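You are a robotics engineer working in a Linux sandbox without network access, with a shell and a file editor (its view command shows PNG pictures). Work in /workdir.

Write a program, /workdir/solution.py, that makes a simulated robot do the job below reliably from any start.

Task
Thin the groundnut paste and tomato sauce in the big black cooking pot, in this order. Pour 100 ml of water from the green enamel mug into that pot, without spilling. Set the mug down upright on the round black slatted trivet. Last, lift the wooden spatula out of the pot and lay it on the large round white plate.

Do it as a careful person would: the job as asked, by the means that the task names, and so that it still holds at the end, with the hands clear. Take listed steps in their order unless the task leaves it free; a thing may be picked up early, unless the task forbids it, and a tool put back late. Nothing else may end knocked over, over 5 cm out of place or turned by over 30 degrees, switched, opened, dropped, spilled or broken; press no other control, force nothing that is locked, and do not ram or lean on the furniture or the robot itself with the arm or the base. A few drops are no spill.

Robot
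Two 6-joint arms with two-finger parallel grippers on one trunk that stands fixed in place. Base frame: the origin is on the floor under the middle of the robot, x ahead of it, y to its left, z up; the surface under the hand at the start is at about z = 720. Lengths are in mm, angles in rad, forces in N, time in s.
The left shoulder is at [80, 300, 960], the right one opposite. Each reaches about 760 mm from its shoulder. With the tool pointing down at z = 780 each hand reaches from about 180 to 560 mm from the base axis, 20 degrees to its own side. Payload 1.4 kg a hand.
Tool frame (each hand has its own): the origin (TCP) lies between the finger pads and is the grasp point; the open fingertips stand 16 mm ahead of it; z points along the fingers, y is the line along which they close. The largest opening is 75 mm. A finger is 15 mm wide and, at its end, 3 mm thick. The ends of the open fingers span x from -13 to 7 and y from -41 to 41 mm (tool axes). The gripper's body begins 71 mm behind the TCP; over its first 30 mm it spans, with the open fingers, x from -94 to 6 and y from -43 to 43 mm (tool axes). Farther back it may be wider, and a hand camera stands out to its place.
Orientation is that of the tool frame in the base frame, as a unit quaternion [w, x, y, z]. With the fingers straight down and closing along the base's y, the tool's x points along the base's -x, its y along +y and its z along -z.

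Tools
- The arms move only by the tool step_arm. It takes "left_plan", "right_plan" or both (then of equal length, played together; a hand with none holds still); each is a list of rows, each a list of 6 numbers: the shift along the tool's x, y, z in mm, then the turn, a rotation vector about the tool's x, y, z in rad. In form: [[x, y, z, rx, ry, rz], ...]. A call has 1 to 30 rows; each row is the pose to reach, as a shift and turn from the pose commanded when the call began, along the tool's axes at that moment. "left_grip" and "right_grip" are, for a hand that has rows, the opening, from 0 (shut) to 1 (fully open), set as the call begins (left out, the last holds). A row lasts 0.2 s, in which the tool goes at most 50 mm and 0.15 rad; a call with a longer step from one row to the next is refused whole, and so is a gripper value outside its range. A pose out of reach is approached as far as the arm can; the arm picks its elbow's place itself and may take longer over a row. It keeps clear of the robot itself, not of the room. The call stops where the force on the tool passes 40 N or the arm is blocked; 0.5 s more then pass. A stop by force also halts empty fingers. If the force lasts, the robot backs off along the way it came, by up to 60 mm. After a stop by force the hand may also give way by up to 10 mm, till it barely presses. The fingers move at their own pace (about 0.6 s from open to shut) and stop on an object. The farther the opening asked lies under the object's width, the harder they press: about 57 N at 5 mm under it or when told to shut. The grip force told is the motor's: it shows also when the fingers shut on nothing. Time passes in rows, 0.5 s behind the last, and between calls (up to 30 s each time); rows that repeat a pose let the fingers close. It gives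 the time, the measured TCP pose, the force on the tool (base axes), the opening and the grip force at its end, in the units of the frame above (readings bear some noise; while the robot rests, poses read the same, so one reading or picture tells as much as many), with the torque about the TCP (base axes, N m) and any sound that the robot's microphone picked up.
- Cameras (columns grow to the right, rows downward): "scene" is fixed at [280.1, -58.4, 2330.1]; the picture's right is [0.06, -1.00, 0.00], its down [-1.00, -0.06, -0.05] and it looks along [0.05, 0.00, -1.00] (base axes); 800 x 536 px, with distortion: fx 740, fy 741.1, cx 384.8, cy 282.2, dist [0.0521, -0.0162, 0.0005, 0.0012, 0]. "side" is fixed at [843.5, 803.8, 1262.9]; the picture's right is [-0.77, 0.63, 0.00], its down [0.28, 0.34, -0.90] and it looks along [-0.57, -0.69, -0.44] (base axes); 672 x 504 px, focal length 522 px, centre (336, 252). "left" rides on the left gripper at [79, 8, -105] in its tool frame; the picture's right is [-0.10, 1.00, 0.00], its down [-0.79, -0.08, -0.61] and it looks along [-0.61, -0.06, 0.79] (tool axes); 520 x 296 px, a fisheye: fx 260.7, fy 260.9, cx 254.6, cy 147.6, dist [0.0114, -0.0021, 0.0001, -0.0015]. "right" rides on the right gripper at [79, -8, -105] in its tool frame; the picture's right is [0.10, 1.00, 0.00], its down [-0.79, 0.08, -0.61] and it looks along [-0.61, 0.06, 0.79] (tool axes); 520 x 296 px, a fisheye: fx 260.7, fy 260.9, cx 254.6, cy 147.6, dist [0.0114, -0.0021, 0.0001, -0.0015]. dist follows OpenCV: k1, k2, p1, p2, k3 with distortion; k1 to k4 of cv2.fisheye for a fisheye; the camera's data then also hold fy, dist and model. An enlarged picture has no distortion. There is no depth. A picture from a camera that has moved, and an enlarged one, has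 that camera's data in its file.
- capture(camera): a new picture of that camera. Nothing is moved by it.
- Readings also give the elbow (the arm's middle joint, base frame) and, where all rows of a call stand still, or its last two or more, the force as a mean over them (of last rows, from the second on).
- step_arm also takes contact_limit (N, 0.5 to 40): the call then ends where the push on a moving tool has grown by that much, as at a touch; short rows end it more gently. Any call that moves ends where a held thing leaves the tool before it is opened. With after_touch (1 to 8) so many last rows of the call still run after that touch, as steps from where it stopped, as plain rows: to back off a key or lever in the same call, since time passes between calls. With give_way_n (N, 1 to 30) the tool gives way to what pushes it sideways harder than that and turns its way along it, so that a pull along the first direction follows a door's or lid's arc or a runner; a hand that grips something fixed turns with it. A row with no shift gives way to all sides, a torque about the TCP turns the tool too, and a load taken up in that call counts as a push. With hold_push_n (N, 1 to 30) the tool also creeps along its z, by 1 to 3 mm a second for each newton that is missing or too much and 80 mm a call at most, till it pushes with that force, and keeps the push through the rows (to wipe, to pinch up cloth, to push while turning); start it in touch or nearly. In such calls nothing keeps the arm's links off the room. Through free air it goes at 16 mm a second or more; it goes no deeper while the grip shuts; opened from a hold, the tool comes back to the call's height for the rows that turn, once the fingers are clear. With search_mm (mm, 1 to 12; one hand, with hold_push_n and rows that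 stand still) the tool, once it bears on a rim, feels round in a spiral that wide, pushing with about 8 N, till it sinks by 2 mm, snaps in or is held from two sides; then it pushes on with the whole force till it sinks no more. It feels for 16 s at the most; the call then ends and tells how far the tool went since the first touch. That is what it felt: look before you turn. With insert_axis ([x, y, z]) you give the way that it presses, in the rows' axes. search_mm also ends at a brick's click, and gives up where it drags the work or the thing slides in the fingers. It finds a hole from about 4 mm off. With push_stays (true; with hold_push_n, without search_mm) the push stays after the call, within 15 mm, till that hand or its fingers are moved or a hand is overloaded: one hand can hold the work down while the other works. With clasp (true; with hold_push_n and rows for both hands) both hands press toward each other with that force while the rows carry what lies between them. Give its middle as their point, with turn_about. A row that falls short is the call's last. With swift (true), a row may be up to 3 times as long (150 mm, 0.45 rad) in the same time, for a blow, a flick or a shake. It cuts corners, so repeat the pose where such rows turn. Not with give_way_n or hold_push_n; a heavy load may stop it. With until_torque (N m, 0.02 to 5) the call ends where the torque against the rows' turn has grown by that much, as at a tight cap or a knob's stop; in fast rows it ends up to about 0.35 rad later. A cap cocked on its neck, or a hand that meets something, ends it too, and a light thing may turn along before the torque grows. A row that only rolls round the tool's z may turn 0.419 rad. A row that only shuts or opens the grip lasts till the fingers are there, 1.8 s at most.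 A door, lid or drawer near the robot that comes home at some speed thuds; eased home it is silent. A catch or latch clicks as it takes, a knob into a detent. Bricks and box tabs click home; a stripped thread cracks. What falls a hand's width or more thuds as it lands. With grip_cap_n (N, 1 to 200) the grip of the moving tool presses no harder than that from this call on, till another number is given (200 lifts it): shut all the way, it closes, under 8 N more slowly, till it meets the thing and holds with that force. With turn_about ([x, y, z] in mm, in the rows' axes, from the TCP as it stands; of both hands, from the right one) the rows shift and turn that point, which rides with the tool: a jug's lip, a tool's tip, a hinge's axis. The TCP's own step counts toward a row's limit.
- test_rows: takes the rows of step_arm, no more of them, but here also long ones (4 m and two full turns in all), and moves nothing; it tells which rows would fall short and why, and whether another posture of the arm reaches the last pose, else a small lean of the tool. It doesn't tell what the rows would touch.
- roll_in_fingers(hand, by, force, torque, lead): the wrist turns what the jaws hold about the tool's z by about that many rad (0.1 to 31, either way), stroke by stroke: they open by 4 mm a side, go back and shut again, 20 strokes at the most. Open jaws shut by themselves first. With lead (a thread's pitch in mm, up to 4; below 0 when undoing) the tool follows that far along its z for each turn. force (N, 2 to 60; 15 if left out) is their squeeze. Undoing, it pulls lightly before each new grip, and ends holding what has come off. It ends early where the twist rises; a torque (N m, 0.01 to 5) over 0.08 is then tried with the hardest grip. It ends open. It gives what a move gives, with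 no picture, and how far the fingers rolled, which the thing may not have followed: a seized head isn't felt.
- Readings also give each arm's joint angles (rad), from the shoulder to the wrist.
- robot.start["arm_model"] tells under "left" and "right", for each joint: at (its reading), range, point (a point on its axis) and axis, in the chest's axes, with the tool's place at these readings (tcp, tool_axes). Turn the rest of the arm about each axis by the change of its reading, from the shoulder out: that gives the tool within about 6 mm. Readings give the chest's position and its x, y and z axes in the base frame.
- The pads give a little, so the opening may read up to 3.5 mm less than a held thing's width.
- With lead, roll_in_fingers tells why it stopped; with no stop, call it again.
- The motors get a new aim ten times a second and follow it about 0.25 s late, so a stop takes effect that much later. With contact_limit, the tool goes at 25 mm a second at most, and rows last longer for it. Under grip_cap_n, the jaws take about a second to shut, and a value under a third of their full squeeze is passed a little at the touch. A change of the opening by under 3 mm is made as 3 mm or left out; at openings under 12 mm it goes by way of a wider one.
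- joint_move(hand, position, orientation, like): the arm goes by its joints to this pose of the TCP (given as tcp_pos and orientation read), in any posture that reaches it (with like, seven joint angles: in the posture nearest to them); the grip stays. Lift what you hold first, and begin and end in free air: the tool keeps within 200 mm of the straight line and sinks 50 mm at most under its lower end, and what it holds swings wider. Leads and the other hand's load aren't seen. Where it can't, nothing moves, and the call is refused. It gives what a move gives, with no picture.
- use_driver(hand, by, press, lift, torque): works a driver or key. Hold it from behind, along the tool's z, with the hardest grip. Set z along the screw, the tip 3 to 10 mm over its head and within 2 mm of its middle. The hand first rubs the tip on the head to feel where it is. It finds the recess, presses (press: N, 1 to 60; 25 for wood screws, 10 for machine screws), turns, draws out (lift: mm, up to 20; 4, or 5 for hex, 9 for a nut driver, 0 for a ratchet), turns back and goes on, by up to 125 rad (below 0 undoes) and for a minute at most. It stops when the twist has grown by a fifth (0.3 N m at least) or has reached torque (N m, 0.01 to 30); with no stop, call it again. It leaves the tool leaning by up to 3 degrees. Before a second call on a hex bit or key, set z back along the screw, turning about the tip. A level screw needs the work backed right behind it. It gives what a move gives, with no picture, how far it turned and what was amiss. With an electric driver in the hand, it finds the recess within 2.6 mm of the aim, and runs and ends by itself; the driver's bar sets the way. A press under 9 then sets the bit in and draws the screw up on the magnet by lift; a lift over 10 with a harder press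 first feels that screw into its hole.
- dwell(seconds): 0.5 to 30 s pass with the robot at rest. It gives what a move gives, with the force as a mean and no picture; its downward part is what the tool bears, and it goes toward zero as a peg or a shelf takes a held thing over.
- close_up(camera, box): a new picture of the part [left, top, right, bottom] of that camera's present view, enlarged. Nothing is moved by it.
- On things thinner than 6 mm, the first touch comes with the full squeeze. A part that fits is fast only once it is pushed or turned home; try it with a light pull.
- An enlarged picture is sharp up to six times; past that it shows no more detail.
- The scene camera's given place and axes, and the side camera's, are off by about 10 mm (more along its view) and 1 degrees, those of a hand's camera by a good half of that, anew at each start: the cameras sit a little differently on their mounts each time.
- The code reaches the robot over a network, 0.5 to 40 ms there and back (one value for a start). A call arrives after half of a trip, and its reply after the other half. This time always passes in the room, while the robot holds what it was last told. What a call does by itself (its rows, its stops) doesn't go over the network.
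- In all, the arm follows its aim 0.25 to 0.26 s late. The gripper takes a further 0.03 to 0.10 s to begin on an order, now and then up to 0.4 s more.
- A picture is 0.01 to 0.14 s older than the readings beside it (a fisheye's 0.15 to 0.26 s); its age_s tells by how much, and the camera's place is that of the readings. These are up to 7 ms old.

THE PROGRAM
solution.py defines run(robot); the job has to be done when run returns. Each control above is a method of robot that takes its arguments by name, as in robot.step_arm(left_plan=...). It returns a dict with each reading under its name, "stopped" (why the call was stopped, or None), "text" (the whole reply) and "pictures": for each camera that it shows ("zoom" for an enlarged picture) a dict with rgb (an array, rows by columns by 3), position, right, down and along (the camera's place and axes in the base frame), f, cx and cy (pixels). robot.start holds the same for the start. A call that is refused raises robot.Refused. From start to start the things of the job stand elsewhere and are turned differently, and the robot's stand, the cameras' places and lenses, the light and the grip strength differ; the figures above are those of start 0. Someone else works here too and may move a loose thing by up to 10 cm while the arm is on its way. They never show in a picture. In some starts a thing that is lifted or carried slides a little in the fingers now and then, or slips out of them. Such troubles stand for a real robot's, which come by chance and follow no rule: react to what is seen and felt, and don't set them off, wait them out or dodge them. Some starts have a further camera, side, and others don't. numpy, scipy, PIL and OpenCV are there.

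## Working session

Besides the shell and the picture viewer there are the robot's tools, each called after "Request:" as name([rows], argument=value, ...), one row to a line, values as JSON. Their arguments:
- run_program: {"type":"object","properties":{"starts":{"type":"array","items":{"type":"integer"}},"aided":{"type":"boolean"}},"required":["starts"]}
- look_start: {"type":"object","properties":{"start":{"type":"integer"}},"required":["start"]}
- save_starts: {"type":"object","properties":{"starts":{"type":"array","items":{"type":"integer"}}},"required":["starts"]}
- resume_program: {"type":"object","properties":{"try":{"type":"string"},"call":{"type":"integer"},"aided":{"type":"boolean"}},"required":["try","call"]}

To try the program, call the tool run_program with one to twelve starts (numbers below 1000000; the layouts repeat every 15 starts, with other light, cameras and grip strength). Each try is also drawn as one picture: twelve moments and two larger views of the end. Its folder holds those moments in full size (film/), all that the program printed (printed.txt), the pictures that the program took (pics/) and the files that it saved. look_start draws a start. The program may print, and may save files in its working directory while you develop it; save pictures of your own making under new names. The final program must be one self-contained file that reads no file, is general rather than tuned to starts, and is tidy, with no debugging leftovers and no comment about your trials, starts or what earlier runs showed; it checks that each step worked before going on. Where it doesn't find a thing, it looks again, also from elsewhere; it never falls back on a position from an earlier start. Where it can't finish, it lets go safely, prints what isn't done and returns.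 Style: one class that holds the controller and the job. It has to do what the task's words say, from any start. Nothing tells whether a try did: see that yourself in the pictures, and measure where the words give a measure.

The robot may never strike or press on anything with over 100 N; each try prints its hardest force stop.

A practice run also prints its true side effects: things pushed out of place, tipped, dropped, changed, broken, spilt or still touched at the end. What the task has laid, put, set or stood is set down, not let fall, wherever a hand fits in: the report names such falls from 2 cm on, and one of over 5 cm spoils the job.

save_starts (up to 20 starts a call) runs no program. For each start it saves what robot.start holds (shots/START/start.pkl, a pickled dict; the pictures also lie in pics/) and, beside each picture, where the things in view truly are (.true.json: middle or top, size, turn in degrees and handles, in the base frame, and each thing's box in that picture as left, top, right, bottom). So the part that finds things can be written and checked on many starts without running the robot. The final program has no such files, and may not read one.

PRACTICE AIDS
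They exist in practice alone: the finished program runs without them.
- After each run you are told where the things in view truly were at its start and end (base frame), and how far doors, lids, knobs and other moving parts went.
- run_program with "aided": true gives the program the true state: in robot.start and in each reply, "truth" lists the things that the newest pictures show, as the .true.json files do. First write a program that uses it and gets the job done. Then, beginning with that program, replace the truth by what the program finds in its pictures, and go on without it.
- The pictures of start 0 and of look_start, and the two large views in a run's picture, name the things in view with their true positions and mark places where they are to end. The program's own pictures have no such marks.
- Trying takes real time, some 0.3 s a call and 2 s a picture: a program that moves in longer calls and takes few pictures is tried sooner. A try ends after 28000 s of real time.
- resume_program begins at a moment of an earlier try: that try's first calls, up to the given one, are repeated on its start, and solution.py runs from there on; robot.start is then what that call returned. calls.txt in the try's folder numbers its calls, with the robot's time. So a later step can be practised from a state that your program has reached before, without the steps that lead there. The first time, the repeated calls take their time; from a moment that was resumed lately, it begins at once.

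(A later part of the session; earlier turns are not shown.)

```bash
cd /workdir/dev; sed -n 1,380p src/d_job.py
```

```text
# ---------------------------------------------------------------- the job

HEIGHTS = {'pot': POT_HEIGHT, 'plate': PLATE_HEIGHT, 'trivet': TRIVET_HEIGHT, 'mug': MUG_HEIGHT}
# For each thing: the step of its search, the bands of its fit, and the share of its outline that must be found.
SEEKING = {'pot': (3, (6, 3, 2), 0.5), 'plate': (3, (6, 3), 0.5), 'trivet': (2.5, (5, 3), 0.56),
           'mug': (1, (2, 1, 0.6), 0.45), 'spatula': (2, (4, 2, 1.5), 0.6)}
SCALES = np.arange(0.88, 1.13, 0.015)


def around(point, radius):
    """The corners of a cube round a point."""
    return point + radius * np.array(list(itertools.product((-1, 1), repeat=3)))


def apart(one, other):
    return norm((one - other)[:2, 3])


def polar(hand, degrees, radius, z):
    """A level frame at this heading and distance from the hand's shoulder, with its x pointing outward."""
    return shift(*SHOULDER[hand][:2], z) @ turn(Z, degrees) @ shift(radius)


def distance(hand, pose):
    return apart(pose, shift(*SHOULDER[hand]))


def differ(one, other, mm, degrees):
    move = offset_between(one, other)
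    return norm(move[:3]) > mm or norm(move[3:]) > np.radians(degrees)


def pinch(pitch):
    """The tool in the mug's frame (origin in the middle of the rim) as it pinches the wall on the right."""
    return shift(0, -40.5, -13) @ turn(X, 9) @ fingers_down(0, pitch)


def laden(pose):
    """The command that holds the right hand at this pose under the mug's weight."""
    outward = spin(bearing('right', pose))
    return offset_by(pose, np.r_[8 * outward + 20 * Z, 0.06 * np.cross(outward, Z)])


def pouring(lip, spout, tilt):
    """The mug's pose when it is tipped over the frame lip, along that frame's x, by the side that heads to spout."""
    return lip @ shift(z=25 + 82 * np.cos(np.radians(tilt))) @ turn(Y, tilt) @ shift(-MUG_RIM) @ turn(Z, -spout)


class Cook:
    """Controls both arms and does the job.  A step that goes wrong raises RuntimeError and is tried again."""

    def __init__(self, robot):
        self.robot, self.readings = robot, robot.start
        self.command = {hand: self.tool(hand) for hand in SHOULDER}
        self.mount = {}  # each hand camera's true pose in its tool's frame
        self.lens_fix = {camera: np.eye(4) for camera in ('left', 'right', 'scene')}
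        self.places = {}  # where each thing last stood or lay
        self.doubted = {}  # places at which a close look has missed a thing
        self.overview = None  # the scene camera's last view with the hands parked
        self.handle = 0.0  # the heading of the mug's handle; in the mug's frame while it is held
        self.holding = dict.fromkeys(SHOULDER)
        self.hold = {}  # each tool's pose in the frame of what it holds
        self.water = None  # what the mug holds
        self.poured = self.spilt = 0.0  # what has gone into the pot, and what has gone elsewhere
        self.last_tilt = None  # the tilt at which the last pour ended

    # ------------------------------------------------------------ moving

    def tool(self, hand):
        pose = shift(*self.readings[hand + '_tcp_pos'])
        pose[:3, :3] = Rotation.from_quat(np.roll(self.readings[hand + '_orientation'], -1)).as_matrix()
        return pose

    def play(self, hand, poses, **options):
        """Command these poses in turn; falling a little short of them at the end of the arm's reach is let pass."""
        for first in range(0, len(poses), 30):
            part, sag = poses[first:first + 30], offset_between(self.tool(hand), self.command[hand])
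            rows = [untwist(inv(self.command[hand]) @ pose).tolist() for pose in part]
            self.readings = self.robot.step_arm(**{hand + '_plan': rows}, **options)
            self.command[hand] = part[-1]
            if self.readings['stopped']:
                self.command[hand] = self.tool(hand)
                raise RuntimeError(self.readings['stopped'])
            if 'out of reach' in self.readings['text']:
                self.command[hand] = offset_by(self.tool(hand), sag)
                if differ(self.command[hand], part[-1], 25, 8) or len(poses) > first + 30:
                    raise RuntimeError(f'the {hand} hand fell short of its aim')

    def move(self, hand, route, step=32):
        poses = list(trace(hand, [self.command[hand], *route], step, ease=True))
        self.play(hand, poses + poses[-1:])
        self.check_hold(hand)

    def carry(self, hand, route, step):
        """Move along a route, allowing for the weight of the mug if it is held."""
        self.move(hand, [laden(pose) if self.holding[hand] == 'mug' else pose for pose in route], step)

    def steer(self, hand, goal, step=12):
        """Move by what is missing to the goal, so that the arm's sag and lag are made up for."""
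        self.move(hand, [offset_by(self.command[hand], offset_between(self.tool(hand), goal))], step)

    def wait(self, hand, seconds):
        self.play(hand, [self.command[hand]] * int(np.ceil(seconds / 0.2)))

    def grip(self, hand, *openings):
        for opening in openings:
            self.play(hand, [self.command[hand]], **{hand + '_grip': opening / 75})

    def has_hold(self, hand):
        least, most = (2.5, 14) if self.holding[hand] == 'mug' else (14, 40)
        return least < self.readings[hand + '_opening'] < most

    def check_hold(self, hand):
        if self.holding[hand] and not self.has_hold(hand):
            raise RuntimeError(f'the {self.holding[hand]} is not in the fingers')

    def feel_down(self, hand, most):
        """Lower the hand in small steps till it stays behind its command; tell whether it did."""
        lags = []
        while 4 * len(lags) < most:
            self.play(hand, [shift(z=-2) @ self.command[hand], shift(z=-4) @ self.command[hand]])
            lags.append(self.tool(hand)[2, 3] - self.command[hand][2, 3])
            if len(lags) > 3 and lags[-1] - lags[-3] >= 5:
                return True
        return False

    def put_down(self, hand, most=76):
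        if not self.feel_down(hand, most):
            raise RuntimeError(f'the {self.holding[hand]} does not come to rest')
        self.places[self.holding[hand]] = self.tool(hand) @ inv(self.hold[hand])
        self.release(hand)

    def release(self, hand):
        """Open the fingers, a little at first, and draw the hand back and up."""
        self.holding[hand] = None
        openings = (16, 38) if hand == 'right' else (32, 54)
        self.grip(hand, *(opening for opening in openings if opening > self.readings[hand + '_opening'] + 3))
        drawn = self.tool(hand) @ shift(z=-35)
        self.move(hand, [drawn, shift(z=np.clip(910 - drawn[2, 3], 0, 90)) @ drawn], 14)

    # ------------------------------------------------------------ planning

    def room(self, hand, poses, ignore=None):
        """The least room (mm) that the hand and its load have at these poses, within reach and off what is known."""
        balls = HAND_BALLS
        if self.holding[hand] == 'mug':
            balls = np.r_[balls, placed(inv(self.hold[hand]) @ turn(Z, self.handle), MUG_BALLS)]
        elif self.holding[hand]:
            balls, ignore = np.r_[balls, placed(inv(self.hold[hand]), SPATULA_BALLS)], 'spatula'
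        balls = placed(poses, balls)
        centres = balls[..., :3]
        gaps = [norm(centres - np.clip(centres, *BEAM), axis=-1)]
        if 'pot' in self.places:
            off = centres - self.places['pot'][:3, 3]
            gaps.append(np.hypot(norm(off[..., :2], axis=-1) - POT_BORE - 4, np.maximum(off[..., 2], 0)) - 5)
        if 'spatula' in self.places and ignore != 'spatula':
            spatula = placed(self.places['spatula'], SPATULA_BALLS)
            gaps.append((norm(centres[..., None, :] - spatula[:, :3], axis=-1) - spatula[:, 3]).min(-1))
        if self.holding[hand] == 'mug':
            poses = np.array([laden(pose) for pose in poses])
        return min((np.min(gaps, 0) - balls[..., 3]).min(), reach_margin(hand, poses).min())

    def choose(self, hand, options, ignore=None, enough=28):
        """Of the options (cost, route, ...), the cheapest one, with want of room counted as a cost."""
        least = min(0, self.room(hand, self.command[hand][None], ignore) - 5)
        best, chosen = np.inf, None
        for option in sorted(options, key=lambda option: option[0]):
            if option[0] >= best:
                break
            route = option[1]
            room = self.room(hand, np.array(route), ignore)
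            if len(route) > 1 and option[0] + 3 * (enough - room) < best:
                room = min(room, self.room(hand, trace(hand, route, 30), ignore))
            cost = option[0] + 3 * max(0, enough - room)
            if room > least and cost < best:
                best, chosen = cost, option
        if chosen is None:
            raise RuntimeError(f'the {hand} hand finds no clear way')
        return chosen[1:]

    def drawn_in(self, hand, degrees, z):
        """The hand's pose near its shoulder at this heading, with what it holds kept level."""
        return polar(hand, degrees, 285, z) @ (self.hold[hand] if self.holding[hand] else fingers_down(0, 20))

    def travel(self, hand, goal):
        """Take the hand to a goal: straight if it is near, else drawn in toward the shoulder."""
        here = self.command[hand]
        start, end = bearing(hand, here), bearing(hand, goal)
        options = [(0, [here, goal])] if abs(end - start) < 25 else []
        for z in (985, 1020):
            inward = [self.drawn_in(hand, start, z), self.drawn_in(hand, end, z)]
            options += [(z - 980, [here, *inward, goal]), (z - 970, [here, shift(z=50) @ here, *inward, goal])]
        self.carry(hand, self.choose(hand, options)[0][1:], 18 if self.holding[hand] else 32)

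    def park(self, hand, aside=65):
        """Swing the hand out to its own side, clear of the table and of the scene camera's view."""
        goal = self.drawn_in(hand, aside * np.sign(SHOULDER[hand][1]), 985)
        if differ(self.tool(hand), goal, 30, 10):
            self.travel(hand, goal)
            if not self.holding[hand] and differ(self.tool(hand), goal, 8, 2.5):
                self.command[hand] = self.tool(hand)  # a stop on the way has left the command reckoned wrongly

    # ------------------------------------------------------------ looking

    def look(self, camera):
        picture = self.robot.capture(camera=camera)['pictures'][camera]
        return dict(make_view(picture, camera_pose(picture) @ self.lens_fix[camera]), camera=camera)

    def enlarge(self, view, points):
        """A new, enlarged picture of the part of a view that holds these points."""
        pixels, size = project(view, points), view['rgb'].shape[1::-1]
        low, high = np.clip(pixels.min(0), 0, size), np.clip(pixels.max(0), 0, size)
        if (high - low).min() < 16:
            return view
        box = [int(edge) for edge in (*low, *high)]
        picture = self.robot.close_up(camera=view['camera'], box=box)['pictures']['zoom']
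        return dict(make_view(picture, view['pose']), camera=view['camera'])

    def calibrate(self, hand):
        """Find how the hand's camera truly sits, from where it shows the open fingers."""
        for aside in (65, 40, 15):
            self.park(hand, aside)
            view = self.look(hand)
            (_, tips), = search(view, 'fingers', [self.tool(hand)], 16, 0.5, np.arange(0.8, 1.25, 0.025), level=False)
            share, tips = fit(view, 'fingers', tips, (2, 1, 0.6), (6, 6, 6, 0.5, 0.5, 0.5))
            if share > 0.6:
                self.mount[hand] = inv(tips) @ view['pose']
                self.lens_fix[hand] = inv(view['pose']) @ self.tool(hand) @ self.mount[hand]
                return
        raise RuntimeError(f'the {hand} camera does not show its fingers')

    def find(self, view, thing, guess, reach, level=True, poses=None, rigid=False):
        """The pose of a thing within reach of a guess, or None.  If rigid, its height and tilt are taken as known."""
        step, bands, least = SEEKING[thing]
        if rigid or view['camera'] == 'scene':
            matches, spread = search(view, thing, poses or [guess], reach, step, level=level), (20, 20, 3, 0.5, 0.5, 6)
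        else:
            near = search(view, thing, [guess], reach, 1.5 * step, SCALES[::2], level)[0][1] if reach > 60 else guess
            matches = search(view, thing, poses or leaning(near, 4), 20 if reach > 60 else reach, step, SCALES, level)
            spread = (20, 20, 20, 2, 2, 4) if thing == 'spatula' else (20, 20, 20, 5, 5, 0.1)
        fits = sorted((fit(view, thing, pose, bands, spread) for _, pose in matches), key=lambda fitted: -fitted[0])
        for share, pose in fits:
            if share > least and apart(pose, guess) < reach + 12 and abs((pose - guess)[2, 3]) < min(reach + 12, 50):
                return pose
        return None

    def survey(self, *things):
        """Park both hands and find these things with the scene camera, or else with the hands' cameras."""
        for camera, aside in (('scene', 65), ('scene', 85), ('right', 20), ('left', 20), ('right', -20), ('left', -20)):
            for hand in sorted(SHOULDER, key=lambda hand: hand == camera):
                self.park(hand, aside if camera in ('scene', hand) else 65)
            view = self.look(camera)
            if camera == 'scene':
                self.overview = view
            things = [thing for thing in things if not self.spot(view, thing)]
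            if not things:
                return
        raise RuntimeError('cannot find the ' + ' or the '.join(things))

    def spot(self, view, thing):
        """Find a thing anywhere before the robot, and note its place."""
        if thing == 'mug':
            pose = self.spot_mug(view)
        elif thing == 'spatula':
            pose = self.spot_spatula(view)
        else:
            side = {'pot': 0, 'plate': 250, 'trivet': -250}[thing]
            guess = shift(380, side, TABLE_Z + HEIGHTS[thing])
            if thing == 'pot' and 'pot' not in self.places and view['camera'] == 'scene':
                self.range_scene(view, guess)
            pose = self.find(view, thing, guess, 420)
            if pose is None and thing in self.places:
                pose = self.find(view, thing, shift(*self.places[thing][:2, 3], guess[2, 3]), 50)
        if pose is not None:
            self.places[thing] = pose
        return pose is not None

    def range_scene(self, view, guess):
        """Correct the scene camera's place along its view, by how large the pot shows."""
        (_, pot), = search(view, 'pot', [guess], 420, 3, np.arange(0.95, 1.051, 0.01))
        share, pot = fit(view, 'pot', pot, (5, 3), (20, 20, 30, 0.1, 0.1, 0.1))
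        if share > 0.5:
            fix = shift(z=(guess[2, 3] - pot[2, 3]) / view['pose'][2, 2])
            self.lens_fix['scene'], view['pose'] = self.lens_fix['scene'] @ fix, view['pose'] @ fix

    def spot_mug(self, view):
        """The mug is a rim of its size by a patch of green, with a green handle."""
        grid = np.stack(np.meshgrid(np.arange(220, 780, 3), np.arange(-680, 250, 3), [TABLE_Z + 60]), -1)[:, :, 0]
        green = np.nan_to_num(greenness(sample(view['rgb'], project(view, grid)))) > 0.05
        _, _, sizes, middles = cv2.connectedComponentsWithStats(green.astype(np.uint8))
        guesses = [shift(*grid[int(row), int(column), :2], TABLE_Z + MUG_HEIGHT)
                   for (column, row), size in zip(middles[1:], sizes[1:, cv2.CC_STAT_AREA]) if size > 5]
        for _, guess in search(view, 'mug', guesses, 80, 1.5)[:3]:
            close = self.enlarge(view, around(guess[:3, 3], 90))
            pose = self.find(close, 'mug', guess, 20)
            if pose is not None:
                share, self.handle = handle_heading(close, pose)
                if share > 0.3:
                    return pose
        return None

    def spot_spatula(self, view):
        """The spatula leans in the pot, or lies flat on the plate or the table."""
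        turns = [turn(Z, yaw) for yaw in range(0, 360, 4)]
        matches = search(view, 'spatula', [shift(420, 200, TABLE_Z + 20) @ way for way in turns], 380, 3)
        if 'pot' in self.places:
            pot = shift(*self.places['pot'][:2, 3], TABLE_Z + 96)
            matches = [match for match in matches if apart(match[1], pot) > POT_BORE]
            score, pose = search(view, 'spatula', [pot @ way @ turn(Y, 34) for way in turns], 130, 3, level=False)[0]
            sight = (pose - view['pose'])[:3, 3]
            matches.append((score, shift(*sight * (pot - pose)[2, 3] / sight[2]) @ pose))
        _, guess = max(matches, key=lambda match: match[0])
        return self.find(view, 'spatula', guess, 10, False, [guess @ turn(Z, yaw) for yaw in (-2, 0, 2)])

    def check_unmoved(self, hand, thing):
        """Make sure that the plate or the trivet is still under what the hand is about to put down.

        The load hides much of it, so a doubt counts only till a second full look has found it in the same place.
        """
        place, doubted = self.places[thing], self.doubted.get(thing)
        if doubted is not None and apart(place, doubted) < 20:
            return
        if self.find(self.look(hand), thing, place, 22, rigid=True) is None:
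            self.doubted[thing] = place
            raise RuntimeError(f'the {thing} is no longer where it was')

    def shift_places(self, seen, before, *things):
        """Shift these things' places as a better look has shifted that of one among them."""
        for thing in things:
            self.places[thing] = shift(*(seen - before)[:2, 3]) @ self.places[thing]

    # ------------------------------------------------------------ taking the mug

    def inspect_mug(self):
        """Look into the standing mug with the right hand's camera; note its place and give its water."""
        for attempt in range(3):
            mug, options = shift(*self.places['mug'][:3, 3]), []
            for pitch, slant, swing in itertools.product((15, 22, 30), (38, 44), (0, -15, 15, -30)):
                eye = mug @ turn(Z, bearing('right', mug) + swing) @ turn(Y, -slant) @ shift(z=255)
                goal = fingers_down(heading(eye[:, 0]), pitch)
                goal[:3, 3] = eye[:3, 3] - goal[:3, :3] @ self.mount['right'][:3, 3]
                if pitch + 16 < slant:
                    options.append((pitch + slant + abs(swing + 15 * attempt), [goal]))
            self.travel('right', self.choose('right', options)[0][0])
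            view = self.look('right')
            seen = self.find(view, 'mug', mug, 70)
            if seen is None or apart(seen, mug) > 55:
                raise RuntimeError('the mug is no longer where it was')
            close = self.enlarge(view, apply(seen, 56 * spin(np.arange(0, 360, 30))))
            share, self.places['mug'] = fit(close, 'mug', seen, (1.5, 1, 0.6), (10, 10, 10, 3, 3, 0.1))
            clearness, depth = water_depth(close, self.places['mug'])
            if share > 0.6 and clearness > 0.035 - 0.01 * attempt:
                return volume_at(depth)
        raise RuntimeError('cannot see the water in the mug')

    def plan_pinch(self):
        """The way to the mug's wall that keeps the fingers off its handle and the hand off the spatula."""
        mug, here, options = self.places['mug'], self.command['right'], []
        for swing, pitch, back, rise in itertools.product(range(-60, 61, 4), (35, 25, 45), (32, 0), (0, 50)):
            yaw = bearing('right', mug) + swing
            if -pitch < wrap(self.handle - yaw + 90) < 50:
                continue
            frame, above = shift(*mug[:3, 3]) @ turn(Z, yaw), shift(-back, 0, 47) @ pinch(pitch)
            route = [here, shift(z=rise) @ here, frame @ shift(-0.8 * back, 0, 38 + rise) @ above, frame @ above]
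            near_spout = max(0, 45 - abs(wrap(self.handle - yaw - 108)))
            cost = abs(swing) + 1.5 * near_spout + 2 * abs(pitch - 35) + (32 - back) / 8 + rise / 10
            options.append((cost, route + [frame @ pinch(pitch)], yaw, above, pinch(pitch)))
        return self.choose('right', options, enough=32)

    def see_mug_near(self, guess, reach):
        """The mug as the right hand's camera shows it from close by, or None."""
        poses = [guess @ turn(Y, pitch) @ turn(X, roll) for pitch in range(-12, 13, 4) for roll in (-5, 0, 5)]
        return self.find(self.look('right'), 'mug', guess, reach, level=False, poses=poses)

    def take_mug(self):
        """Find the mug, measure its water, pinch its wall and lift it."""
        self.survey('pot', 'spatula', 'trivet', 'mug')
        rough = self.places['mug']
```

```bash
cd /workdir/dev; sed -n 381,740p src/d_job.py
```

```text
        water = self.inspect_mug()
        if self.water is not None and self.water - water > LEEWAY_ML:
            self.spilt += self.water - water
        self.water = water
        self.shift_places(self.places['mug'], rough, 'pot', 'spatula', 'trivet')
        route, yaw, above, hold = self.plan_pinch()
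        self.grip('right', 42)
        self.move('right', route[1:-1], 20)
        mug = facing(self.places['mug'], yaw)
        for _ in range(4):
            seen = self.see_mug_near(mug, 25)
            if seen is None:
                raise RuntimeError('the mug is no longer where it was')
            mug = facing(seen, yaw)
            if not differ(self.tool('right'), mug @ above, 8, 6):
                break
            self.steer('right', mug @ above, 8)
        for _ in range(3):
            self.steer('right', mug @ hold, 8)
            if not differ(self.tool('right'), mug @ hold, 4, 6):
                break
        self.grip('right', 18, 0)
        if not 2.5 < self.readings['right_opening'] < 14:
            raise RuntimeError('the fingers missed the wall of the mug')
        self.holding['right'], self.hold['right'] = 'mug', hold
        self.places['mug'], self.handle = mug, wrap(self.handle - yaw)
        self.carry('right', [shift(z=25) @ self.command['right']], 8)

    def held_mug(self):
        return self.tool('right') @ inv(self.hold['right'])

    def check_pinch(self):
        """See how the mug sits in the fingers now."""
        mug = self.held_mug()
        seen = self.see_mug_near(mug, 14)
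        if seen is not None:
            mug = offset_by(mug, np.r_[(seen - mug)[:3, 3], np.cross(mug[:3, 2], seen[:3, 2])])
            self.hold['right'] = inv(mug) @ self.tool('right')

    # ------------------------------------------------------------ pouring

    def plan_pour(self, tilts):
        """Where to hold the lip and which side to pour from, so that the stream and the drips stay in the pot."""
        pot, options = shift(*self.places['pot'][:3, 3]), []
        spatula = placed(self.places['spatula'], SPATULA_BALLS)
        for swing, ahead, aside in itertools.product((85, 100, 115, 130), (0, 15, 30), range(-60, 61, 20)):
            lip = pot @ turn(Z, bearing('right', pot) + swing) @ shift(ahead, aside)
            wet = apply(lip, np.outer((-80, 0, 25, 50), X))
            inside = POT_BORE - norm(wet - pot[:3, 3], axis=1).max()
            off_spatula = norm(wet[1:, None, :2] - spatula[:, :2], axis=-1) - spatula[:, 3]
            splash = np.maximum(25 - off_spatula, 0) * np.clip((spatula[:, 2] - TABLE_Z - 30) / 60, 0.2, 1)
            cost = 2 * max(0, 55 - inside) + splash.max() + 0.05 * abs(swing - 100)
            for spout in (80, 92, 105, 120, 135):
                near_handle = max(0, 45 - abs(wrap(self.handle - spout)))
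                options.append((cost + 0.1 * abs(spout - 105) + 1.5 * near_handle,
                                [pouring(lip, spout, tilt) @ self.hold['right'] for tilt in tilts], lip, spout))
        return self.choose('right', options, enough=22)[1:]

    def watch_pot(self, tilts):
        """Set the left hand's camera beside the pot and plan the pour; give the plan and the pot as it sees it."""
        for attempt in range(4):
            lip, spout = self.plan_pour(tilts)
            options = []
            for aside, far in itertools.product((45, 35, 55), (360, 320)):
                eye = lip @ shift(-25) @ turn(Z, -aside) @ shift(far, 0, 165)
                goal = fingers_down(heading(lip[:, 0]) - aside - 135, 60) @ turn(Z, 30)
                goal[:3, 3] = eye[:3, 3] - goal[:3, :3] @ self.mount['left'][:3, 3]
                options.append((abs(aside - 45) + (360 - far) / 5, [goal]))
            (goal,), = self.choose('left', options)
            if differ(self.command['left'], goal, 50, 12):
                self.travel('left', goal)
                self.grip('left', 0)
            before = shift(*self.places['pot'][:3, 3])
            pot = self.find(self.look('left'), 'pot', before, 130)
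            if pot is None:
                self.park('left')
                view = self.look('scene')
                self.spot(view, 'pot')
                self.spot(view, 'spatula')
                continue
            self.shift_places(pot, before, 'pot', 'spatula')
            if apart(pot, before) < 20:
                return shift(*(pot - before)[:2, 3]) @ lip, spout, pot
        raise RuntimeError('cannot get a steady view of the pot')

    def see_tipped_mug(self, pot, guess, reach):
        """The pot and the held mug, the latter with the left camera's error taken out by the pot's level rim."""
        for attempt in range(2):
            view = self.look('left')
            share, pot = fit(view, 'pot', pot, (5, 3, 2), (10, 10, 10, 2, 2, 0.1))
            if share < 0.5:
                raise RuntimeError('the pot is no longer where it was')
            to_true = shift(*self.places['pot'][:3, 3]) @ inv(facing(pot, 0))
            near = inv(to_true) @ guess
            close = self.enlarge(view, around(near[:3, 3], 38 + reach))
            seen = self.find(close, 'mug', near, reach, level=False, poses=leaning(near, 4) + leaning(near, 9)[1:])
            if seen is not None:
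                return pot, to_true @ seen
            reach += 20
        raise RuntimeError('cannot see the mug over the pot')

    def carry_to(self, entry):
        """Carry the mug high enough to pass over the pot's rim and the spatula."""
        mug, hold = self.held_mug(), self.hold['right']
        options = [(0, [mug @ hold, entry @ hold])] if apart(mug, entry) < 60 else []
        for z, inward, swing in itertools.product((960, 990, 1020), (0, 40, 80), (0, -8, 8)):
            raised = polar('right', bearing('right', mug) + swing, distance('right', mug) - inward, z)
            cost = 1 + (z - 960) / 6 + inward / 8 + abs(swing)
            options.append((cost, [mug @ hold, raised @ hold, entry @ hold]))
        self.carry('right', self.choose('right', options)[0][1:], 18)

    def note_pour(self, water):
        self.poured, self.water = self.poured + self.water - water, water

    def wants_water(self):
        return self.poured < POUR_ML - LEEWAY_ML and self.water > volume_held(MOST_TILT) + LEEWAY_ML

    def pour(self):
        """Tip the mug over the pot till it holds what is to stay in it."""
        surplus = np.clip(self.water - volume_held(self.last_tilt), 0, 15) if self.last_tilt else 0
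        first = min(30, tilt_holding(self.water) - 15)
        last = tilt_holding(self.water - surplus - (POUR_ML - self.poured))
        self.check_pinch()
        lip, spout, pot = self.watch_pot(np.linspace(first, last + 3, 4))
        self.carry_to(shift(z=12) @ pouring(lip, spout, first))

        def tip(start, end, nudge, step):
            turned = pouring(lip, spout, end) @ inv(pouring(lip, spout, start))
            self.move('right', [shift(*nudge) @ turned @ self.command['right']], step)

        error, reach, tilt, settled = np.eye(4), 45, first, False
        try:
            for _ in range(25):
                guess = self.held_mug()
                pot, mug = self.see_tipped_mug(pot, guess @ error, reach)
                error, reach, tilt = inv(guess) @ mug, 14, angle_between(mug[:3, 2], Z)
                lowest = facing(mug, heading(mug[:, 2])) @ shift(MUG_RIM)
                nudge = (pouring(lip, 0, tilt) @ shift(MUG_RIM) - lowest)[:3, 3]
                self.note_pour(min(self.water, volume_held(tilt) + surplus))
                if settled:
                    self.last_tilt = tilt
                    return
                if tilt > last - 0.4:
                    self.wait('right', 4)
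                    settled = True
                elif norm(nudge) > 14 and tilt < first + 8:
                    tip(tilt, tilt, nudge, 10)
                else:
                    by = np.clip(0.75 * (last - tilt), 0.7, 14)
                    tip(tilt, tilt + by, nudge * (0.7 if by > 6 else 0), 4)
            raise RuntimeError('the mug does not tip far enough')
        finally:
            for start, end in ((tilt, (tilt + first) / 2), ((tilt + first) / 2, first)):
                tip(start, end, 8 * Z, 14)
                self.wait('right', 1.5)

    # ------------------------------------------------------------ setting the mug down

    def sight_trivet(self):
        """Carry the mug to where its hand's camera shows the trivet, and find the trivet there."""
        self.spot(self.look('scene'), 'trivet')
        trivet, hold, start, options = self.places['trivet'], self.hold['right'], self.tool('right'), []
        way, far = bearing('right', trivet), max(distance('right', trivet) - 125, 270)
        for swing, z in itertools.product((17, 10), (900, 935)):
            lookout = polar('right', way + swing, far, z) @ turn(Z, 20 - swing) @ hold
            lookout = offset_by(lookout, np.r_[0, 0, 0, np.radians(24) * spin(way + 110)])
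            cost = 17 - swing + (z - 900) / 5
            if bearing('right', start) - way < 25:
                options.append((cost, [start, lookout]))
                continue
            for part, radius, high in itertools.product((0.3, 0.55), (500, 440, 380), (965, 995, 1025)):
                between = polar('right', bearing('right', start) * (1 - part) + (way + swing) * part, radius, high)
                above = polar('right', way + swing, far, high)
                options.append((cost + (high - 965) / 6, [start, between @ hold, above @ hold, lookout]))
        self.carry('right', self.choose('right', options)[0][1:], 22)
        trivet = self.find(self.look('right'), 'trivet', shift(*trivet[:3, 3]), 120)
        if trivet is None:
            self.survey('trivet')
            raise RuntimeError('the trivet is no longer where it was')
        self.places['trivet'] = trivet

    def set_mug_down(self):
        self.sight_trivet()
        self.check_pinch()
        trivet, hold, options = self.places['trivet'], self.hold['right'], []
        way = bearing('right', trivet)
        upright = about_shoulder('right', way - bearing('right', self.places['mug'])) @ self.places['mug']
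        upright[:3, 3] = *trivet[:2, 3], max(trivet[2, 3], TABLE_Z + TRIVET_HEIGHT) + MUG_HEIGHT
        for swing, short, back in itertools.product((0, -15, 15, -30), (12, 0), (25, 0)):
            spot = facing(upright, way) @ shift(-short) @ turn(Z, swing)
            route = [spot @ step @ hold for step in (shift(-back, 0, 28), shift(z=22), shift())]
            options.append((abs(swing) + 12 - short + (25 - back) / 5, route))
        (near, above, _), = self.choose('right', options, enough=15)
        self.carry('right', [near], 18)
        self.steer('right', above)
        self.check_unmoved('right', 'trivet')
        self.put_down('right')

    def pour_and_stand(self):
        """Pour and set the mug down; then check the pour by the water that is left, and the mug's place."""
        if not self.holding['right']:
            self.take_mug()
        if self.wants_water():
            self.pour()
        self.set_mug_down()
        self.note_pour(self.inspect_mug())
        if self.wants_water():
            raise RuntimeError('too little water is poured')
        lean = angle_between(self.places['mug'][:3, 2], Z)
        self.survey('trivet', 'mug')
        if lean > 12 or apart(self.places['mug'], self.places['trivet']) > 36:
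            raise RuntimeError('the mug does not stand upright in the middle of the trivet')

    # ------------------------------------------------------------ the spatula

    def see_spatula(self, guess, reach):
        """The spatula as the left hand's camera shows it, or None."""
        slopes = range(-12, 13, 4) if reach > 40 else (-3, 0, 3)
        poses = [guess @ turn(Z, yaw) @ turn(Y, slope) for yaw in range(-6, 7, 2) for slope in slopes]
        return self.find(self.look('left'), 'spatula', guess, reach, level=False, poses=poses)

    def plan_hold(self, spatula):
        """The tool in the spatula's frame as it grips the handle near the middle."""
        options = []
        for pitch, roll, along, way in itertools.product((0, 8, 16, 24), range(-24, 25, 4), (-5, 8, 20), (0, 180)):
            hold = shift(along, 0, 3) @ turn(X, roll) @ fingers_down(way, pitch)
            cost = abs(pitch - 8) / 2 + 2 * abs(roll) + (along + 5) / 8 + way / 4
            options.append((cost, [spatula @ hold @ shift(z=-52), spatula @ hold], hold))
        return self.choose('left', options, ignore='spatula', enough=24)[1]

    def take_spatula(self):
        """Grip the spatula's handle and lift it.  If it lies flat, the fingertips feel for what it lies on."""
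        spatula = self.places['spatula']
        hold, flat = self.plan_hold(spatula), angle_between(spatula[:3, 2], Z) < 15
        options = [(abs(roll), [spatula @ turn(X, roll) @ hold @ shift(z=-130)]) for roll in range(-30, 31, 5)]
        self.grip('left', 75)
        self.travel('left', self.choose('left', options)[0][0])
        for back, reach in ((52, 55), (30 if flat else 2, 20)):
            spatula = self.see_spatula(spatula, reach)
            if spatula is None:
                raise RuntimeError('the spatula is no longer where it was')
            hold = self.plan_hold(spatula)
            self.grip('left', 75 if back > 50 else 56)
            self.steer('left', spatula @ hold @ shift(z=-back))
        for _ in range(3):
            seen, back = self.see_spatula(spatula, 12), shift(z=-30 if flat else 0)
            if seen is None or (abs(untwist(inv(self.tool('left')) @ seen @ hold @ back)[:3]) < (10, 3, 3.5)).all():
                break
            spatula = seen
            self.steer('left', spatula @ hold @ back, 8)
        if flat and self.feel_down('left', 32):
            self.move('left', [shift(z=5) @ self.command['left']])
        self.grip('left', 33, 0)
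        if not 14 < self.readings['left_opening'] < 40:
            raise RuntimeError('the fingers missed the spatula')
        self.holding['left'], self.hold['left'] = 'spatula', inv(spatula) @ self.tool('left')
        self.places['spatula'] = spatula
        self.move('left', [shift(z=45) @ self.command['left']], 10)

    def sight_plate(self):
        """Carry the spatula to above the plate and find the plate there; give the heading to lay it at."""
        hold, plate, options = self.hold['left'], shift(*self.places['plate'][:3, 3]), []
        spatula = self.tool('left') @ inv(hold)
        yaw, slope = heading(spatula[:, 0]), -np.degrees(np.arcsin(spatula[2, 0]))
        ways = yaw + np.arange(-120, 121, 10)
        clutter = clutter_beside(self.overview, plate, ways) + clutter_beside(self.overview, plate, ways + 180)
        for (way, risk), z, steep, inward in itertools.product(zip(ways, clutter), (885, 910), (0, 0.35), (0, 40, 80)):
            out = polar('left', bearing('left', spatula), distance('left', spatula) - inward, z + 4.5 * steep * slope)
            out = shift(*out[:3, 3]) @ turn(Z, yaw + 0.3 * wrap(way - yaw)) @ turn(Y, steep * slope)
            laid = plate @ turn(Z, way)
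            route = [pose @ hold for pose in (spatula, out, shift(z=z - plate[2, 3]) @ laid, shift(z=60) @ laid)]
            cost = 100 * risk + abs(wrap(way - yaw)) / 5 + (z - 885) / 5 + inward / 20 + 5 * steep
            options.append((cost, route, way))
        route, way = self.choose('left', options, enough=22)
        self.move('left', route[1:3], 20)
        plate = self.find(self.look('left'), 'plate', plate, 120)
        if plate is None:
            self.survey('plate')
            raise RuntimeError('the plate is no longer where it was')
        self.places['plate'] = plate
        return way

    def lay_spatula(self):
        if not self.holding['left']:
            self.survey('pot', 'plate', 'spatula')
            self.take_spatula()
        way = self.sight_plate()
        self.steer('left', facing(self.places['plate'], way) @ shift(z=33) @ self.hold['left'], 16)
        self.check_unmoved('left', 'plate')
        self.put_down('left')
        self.survey('plate', 'spatula')
        spatula = self.places['spatula']
        if apart(spatula, self.places['plate']) > 45 or angle_between(spatula[:3, 2], Z) > 15:
            raise RuntimeError('the spatula does not lie across the middle of the plate')

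    # ------------------------------------------------------------ the whole job

    def get_ready(self):
        for hand in SHOULDER:
            if hand not in self.mount:
                self.grip(hand, 75)
                self.calibrate(hand)

    def back_off(self):
        """After trouble, draw each hand that holds nothing out from among the things."""
        for hand in SHOULDER:
            self.wait(hand, 0.6)
            if self.has_hold(hand) and self.holding[hand]:
                continue
            self.holding[hand] = None
            if self.tool(hand)[2, 3] < 890:
                self.release(hand)

    def let_go(self):
        """Return what is held to where it was taken from, or else put it down where it is; park the hands."""
        self.back_off()
        for hand, thing in self.holding.items():
            if thing:
                here, above = self.tool(hand), shift(z=30) @ self.places[thing] @ self.hold[hand]
                options = [(z, [here, *(shift(z=max(0, z - pose[2, 3])) @ pose for pose in (here, above)), above])
                           for z in range(880, 1001, 20)]
                with contextlib.suppress(RuntimeError):
                    self.carry(hand, self.choose(hand, options, enough=15)[0][1:], 16)
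                self.put_down(hand, 260)
            self.park(hand)

    def persist(self, step, tries=6):
        """Try a step till it works; tell whether it did."""
        for attempt in range(tries):
            try:
                if attempt:
                    self.back_off()
                step()
                return True
            except (RuntimeError, self.robot.Refused) as trouble:
                print(f'Trouble: {trouble}.')
        return False

    def run(self):
        stood = self.persist(self.get_ready) and self.persist(self.pour_and_stand)
        laid = stood and self.persist(self.lay_spatula)
        if not laid:
            self.persist(self.let_go, 2)
        checks = {'pour 100 ml of water into the pot': abs(self.poured - POUR_ML) <= LEEWAY_ML,
                  f'spill nothing (about {self.spilt:.0f} ml were lost)': not self.spilt,
                  'set the mug on the trivet': stood, 'lay the spatula on the plate': laid}
        undone = [part for part, holds in checks.items() if not holds]
        print(f'About {self.poured:.0f} ml of water went into the pot.')
        print('Not done: ' + '; '.join(undone) + '.' if undone else 'The job is done.')


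def run(robot):
    Cook(robot).run()
```

```bash
cd /workdir/dev; cat ed.py; cat t_dry.py; cat dv.py; cat sh.py; cat t_flat.py; ls ../runs ../shots
```

```text
import re
def edit(p,*pairs):
    p='/workdir/dev/'+p; s=open(p).read()
    for a,b in pairs:
        assert s.count(a)==1,(s.count(a),a)
        s=s.replace(a,b)
    open(p,'w').write(s)
def method(name,new):
    p='/workdir/dev/src/d_job.py'; s=open(p).read()
    m=re.search(r'    def '+name+r'\(.*?(?=\n    def |\n    # -----|\n\ndef )',s,re.S); assert m,name
    open(p,'w').write(s[:m.start()]+new.strip('\n')+'\n'+s[m.end():] if new else s[:m.start()]+s[m.end()+1:])
# dry run of the planners with true places (no pictures); layouts >= 15 are random
from dv import *
import dv,traceback,io,contextlib,os
class R:
    Refused=ZeroDivisionError
    def __init__(s,n): s.start=start(n%15); s.P={h:tcp(s.start,h) for h in SHOULDER}; s.o={h:75 for h in SHOULDER}; s.t=0
    def step_arm(s,**k):
        for h in SHOULDER:
            if h+'_plan' in k:
                Q=[s.P[h]@twist(np.array(r)) for r in k[h+'_plan']]
                for a,b in zip([s.P[h]]+Q,Q):
                    d=untwist(inv(a)@b); assert norm(d[:3])<50 and norm(d[3:])<.15,(d,)
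                m=reach_margin(h,np.array(Q)).min(); s.P[h]=Q[-1]; s.t+=.2*len(Q)+.5
                if m<0: print('   LOW',h,round(m),[f.name for f in traceback.extract_stack()[-7:-3]])
            if h+'_grip' in k: s.o[h]=max(k[h+'_grip']*75,6 if h=='right' else 24)
        r=dict(stopped=None,text='')
        for h in SHOULDER: r[h+'_tcp_pos']=s.P[h][:3,3]; r[h+'_orientation']=np.roll(Rotation.from_matrix(s.P[h][:3,:3]).as_quat(),1); r[h+'_opening']=s.o[h]
        return r
class Dry(Cook):
    def tool(s,h):
        T=Cook.tool(s,h)
        return offset_by(T,-offset_between(T,laden(T))) if getattr(s,'holding',{}).get(h)=='mug' else T
    def look(s,c): return dict(camera=c,pose=s.tool(c)@s.mount[c] if c in s.mount else np.eye(4))
    def calibrate(s,h): s.park(h); s.mount[h]=inv(tcp(s.robot.start,h))@camera_pose(s.robot.start['pictures'][h])
    def spot(s,v,t): s.places.setdefault(t,s.T[t]); return True
    def find(s,v,t,g,*a,**k): return g
    def enlarge(s,v,p): return v
    def see_tipped_mug(s,pot,g,r): return pot,g
    def feel_down(s,h,m=0): s.move(h,[shift(z=-30 if s.holding[h] else -15)@s.command[h]]); return True
    def move(s,h,route,step=32):
        nm=[f.name for f in traceback.extract_stack()[-4:-1]]
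        if 'release' not in nm and 'feel_down' not in nm:
            P=trace(h,[s.command[h],*route],15)
            if s.holding[h]=='mug': P=np.array([offset_by(T,-offset_between(T,laden(T))) for T in P])
            rm=dv.reach_margin; dv.reach_margin=lambda h,p:np.array([99.]); room=s.room(h,P,'spatula' if 'take_spatula' in nm and 'travel' not in nm else None); dv.reach_margin=rm
            if room<10 and not (h=='left' and s.holding[h] and room>0): print('   TIGHT',h,round(room),nm)
        Cook.move(s,h,route,step)
    def choose(s,h,o,ignore=None,enough=28):
        t=time.time(); nm=sys._getframe(1).f_code.co_name
        try: c=Cook.choose(s,h,o,ignore,enough)
        except RuntimeError:
            print('    FAIL',[f.name for f in traceback.extract_stack()[-4:-1]])
            for x in sorted(o,key=lambda x:x[0])[:1]: print('     ',[(p[:3,3].astype(int).tolist(),round(s.room(h,p[None],ignore)),round(float(reach_margin(h,p)))) for p in x[1]])
            raise SystemError
        r=c[0]; room=s.room(h,trace(h,r,30) if len(r)>1 else np.array(r),ignore); k=[x[0] for x in o if x[1] is r][0]
        if room<min(enough-8,15) or time.time()-t>3: print('   ',nm,'room',round(room),'cost',round(k),'%.1fs'%(time.time()-t))
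        if nm=='plan_pinch': s.pin=(round(c[1]-bearing('right',s.places['mug'])),round(180-angle_between(c[3][:3,2],Z)),round(room))
        return c
    def plan_pour(s,*a):
        lip,sp=Cook.plan_pour(s,*a); s.info=((lip[:2,3]-s.places['pot'][:2,3]).round(),round(heading(lip[:,0])),sp); return lip,sp
FULL=float(os.environ.get('FULL',0))
dv.fit=lambda v,t,p,*a:(1,p); dv.clutter_beside=lambda v,p,h:np.maximum(0,1-abs(wrap(h))/30)+np.maximum(0,1-abs(wrap(h-110))/30)
dv.water_depth=lambda v,m:(1,MUG_FLOOR-(c.water or full)/4.754)
def layout(n):
    if n<15:
        th=truth(n); g=lambda k:np.array(th[k]['centre'][:2]); m=th['enamel mug']
        return g('black cooking pot'),g('enamel mug')-16*spin(m['yaw'])[:2],m['yaw'],g('trivet'),g('dinner plate'),170
    U=np.random.default_rng(n).uniform
    while 1:
        x=U(430,530); pot=np.array([x,U(10,210)])
        mug=pot+[U(-120,105),-U(255,375)]; tv=np.array([U(340,520),U(-520,-325)]); pl=pot+[U(-115,-70),U(300,410)]
        if norm(pot-[60,-300])<665 and norm(mug-pot)>272 and norm(tv-mug)>195 and tv[1]<mug[1]-180 and pl[1]<540 and norm(mug-[60,-300])<570: return pot,mug,U(-180,180),tv,pl,U(130,190)
a=sys.argv[1:]; N=range(15) if not a else range(*map(int,a[0].split(':'))) if ':' in a[0] else map(int,a)
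for n in N:
    pot,mug,hd,tv,pl,full=layout(n); full=FULL or full; r=R(n); c=Dry(r); c.handle=hd
    c.T=dict(mug=shift(*mug,798.5),pot=shift(*pot,838.5),plate=shift(*pl,744),trivet=shift(*tv,738),spatula=shift(pot[0]-60,pot[1]-73,816)@turn(Z,64)@turn(Y,34))
    o=io.StringIO()
    with contextlib.redirect_stdout(o),contextlib.suppress(SystemError): c.run()
    L=list(dict.fromkeys(l for l in o.getvalue().split('\n') if l.startswith(('  ','Trou','Not'))))
    if L or os.environ.get('V'): print('layout',n,'pot',pot.round(),'mug',mug.round(),round(hd),'t',round(r.t),'pinch',getattr(c,'pin',None),'pour',getattr(c,'info',None),*['\n'+l for l in L[:4]])
from scipy.optimize import least_squares
import sys,time,pickle,glob,json
from io_ import *
for _f in sorted(glob.glob('/workdir/dev/src/*.py')): exec(compile(open(_f).read(),_f,'exec'))
np.set_printoptions(precision=2,suppress=True,linewidth=170)
def V(p): return make_view(p,camera_pose(p))
def overlay(v,items,scale=1,gamma=1):
    im=(255*(v['rgb']/255)**gamma).astype(np.uint8)
    if scale!=1: im=cv2.resize(im,None,fx=scale,fy=scale,interpolation=cv2.INTER_CUBIC)
    im=np.ascontiguousarray(im)
    for o,T,*col in items:
        if isinstance(o,str): o=OUTLINES[o][0]
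        pts=apply(T,o(inv(T)[:3]@v['pose'][:,3])[0]) if callable(o) else apply(T,o)
        for u,w in (project(v,pts)+.5)*scale-.5:
            if abs(u)<1e4 and abs(w)<1e4: cv2.circle(im,(int(u*16),int(w*16)),12,col[0] if col else (255,0,255),-1,cv2.LINE_AA,4)
    return im
def tcp(r,h):
    q=r[h+'_orientation']; T=shift(*r[h+'_tcp_pos']); T[:3,:3]=Rotation.from_quat([q[1],q[2],q[3],q[0]]).as_matrix(); return T

def strip(v,T,R,bead,span):
    T=facing(T,heading(T[:3,3]-v['pose'][:3,3])); eye=inv(T)[:3]@v['pose'][:,3]
    out=spin(np.arange(-180,180,.25)); side=unit(np.cross(np.cross(Z,out),eye-R*out))
    g=R*out+np.linspace(-span,span,100)[:,None,None]*side
    im=np.nan_to_num(sample(v['rgb'],project(v,apply(T,g)))); im=255*(im/255)**.7
    for o in(-bead,bead): im[int((o+span)*49.5/span+.5),::6]=(255,0,0)
    return im

def LOG(run):
    return pickle.load(open(f'/workdir/runs/{run}/log.pkl','rb'))
def pic(e):
    c,p=next(iter(e['rep']['pictures'].items())); p=dict(p); p['rgb']=cv2.imdecode(p.pop('png'),1); return c,p
def EV(e):
    "the view as the program had it"
    c,p=pic(e); v=make_view(p,e['fits'][0][3] if e['fits'] else camera_pose(p)); v['camera']=e['kw'].get('camera'); return v
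def EO(e,scale=2,gamma=.8):
    v=EV(e); return overlay(v,[(f[0],f[2]) for f in e['fits']],scale if v['rgb'].shape[1]<600 else 1,gamma)
def tru(e,n):
    for t in e['rep'].get('truth') or []:
        if t['name']==n and 'centre' in t: return t
# sh.py cols w run:idx,idx|run:pattern ...
from dv import *
import re,os
ims=[];labs=[]
if os.path.exists('/workdir/view/a.png'): os.remove('/workdir/view/a.png')
for a in sys.argv[3:]:
    r,ii=a.split(':'); L=LOG(r)
    I=list(map(int,ii.split(','))) if ii[0].isdigit() else [i for i,e in enumerate(L) if e['rep']['pictures'] and re.search(ii,e['who']+' '+e['name']+' '+str(e['kw'].get('camera')))]
    for i in I:
        if L[i]['rep']['pictures']: ims.append(EO(L[i])); labs.append(f"{r[-8:]}:{i} "+' '.join('%.2f'%f[1] for f in L[i]['fits']))
montage('a.png',ims,int(sys.argv[1]),int(sys.argv[2]),labs)
from dv import *
import dv
c=Cook.__new__(Cook)
turns=[turn(Z,y) for y in range(0,360,4)]
for r in ['012_start%d'%k for k in (6,7,8,10,12,14)]+['009_start3','009_start5','009_start11']:
    L=LOG(r)
    i=[i for i,e in enumerate(L) if 'spatula' in e['who'] and 'survey' in e['who'] and e['kw'].get('camera')=='scene'][1]
    v=EV(L[i]); R,G,B=np.moveaxis(v['rgb'],-1,0); t=tru(L[i],'wooden spatula'); out=[]
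    for ch in (v['wood'],np.maximum(R+.5*G-1.3*B,0)+10,np.maximum(.6*R+G-1.35*B,0)+10,np.maximum(R+G-1.5*B,0)):
        w=dict(v,wood=ch.astype(np.float32))
        m=search(w,'spatula',[shift(420,200,740)@x for x in turns],380,3)
        good=[k for k in m if norm(k[1][:2,3]-t['centre'][:2])<60 and abs(wrap(heading(k[1][:,0])-t['yaw']))<10]
        bad=[k for k in m if norm(k[1][:2,3]-t['centre'][:2])>100]
        sh=max(fit(w,'spatula',good[0][1]@turn(Z,y),(4,2,1.5),(20,20,3,.5,.5,6))[0] for y in(-2,0,2)) if good else 0
        out.append('%.2f/%.2f s%.2f'%(good[0][0] if good else 0,bad[0][0] if bad else 0,sh))
    print(r,' | '.join(out))
../runs:
002_start2
003_start2
004_start0
004_start11
005_start0
006_start0
006_start3
007_start0
007_start1
007_start2
007_start3
007_start4
007_start5
008_start0
008_start1
008_start2
008_start4
009_start11
009_start3
009_start5
009_start6
009_start7
009_start9
010_start9
011_start9
012_start10
012_start12
012_start13
012_start14
012_start6
012_start7
012_start8

../shots:
0
1
10
11
12
13
14
15
16
17
18
19
2
3
4
5
6
7
8
9
```

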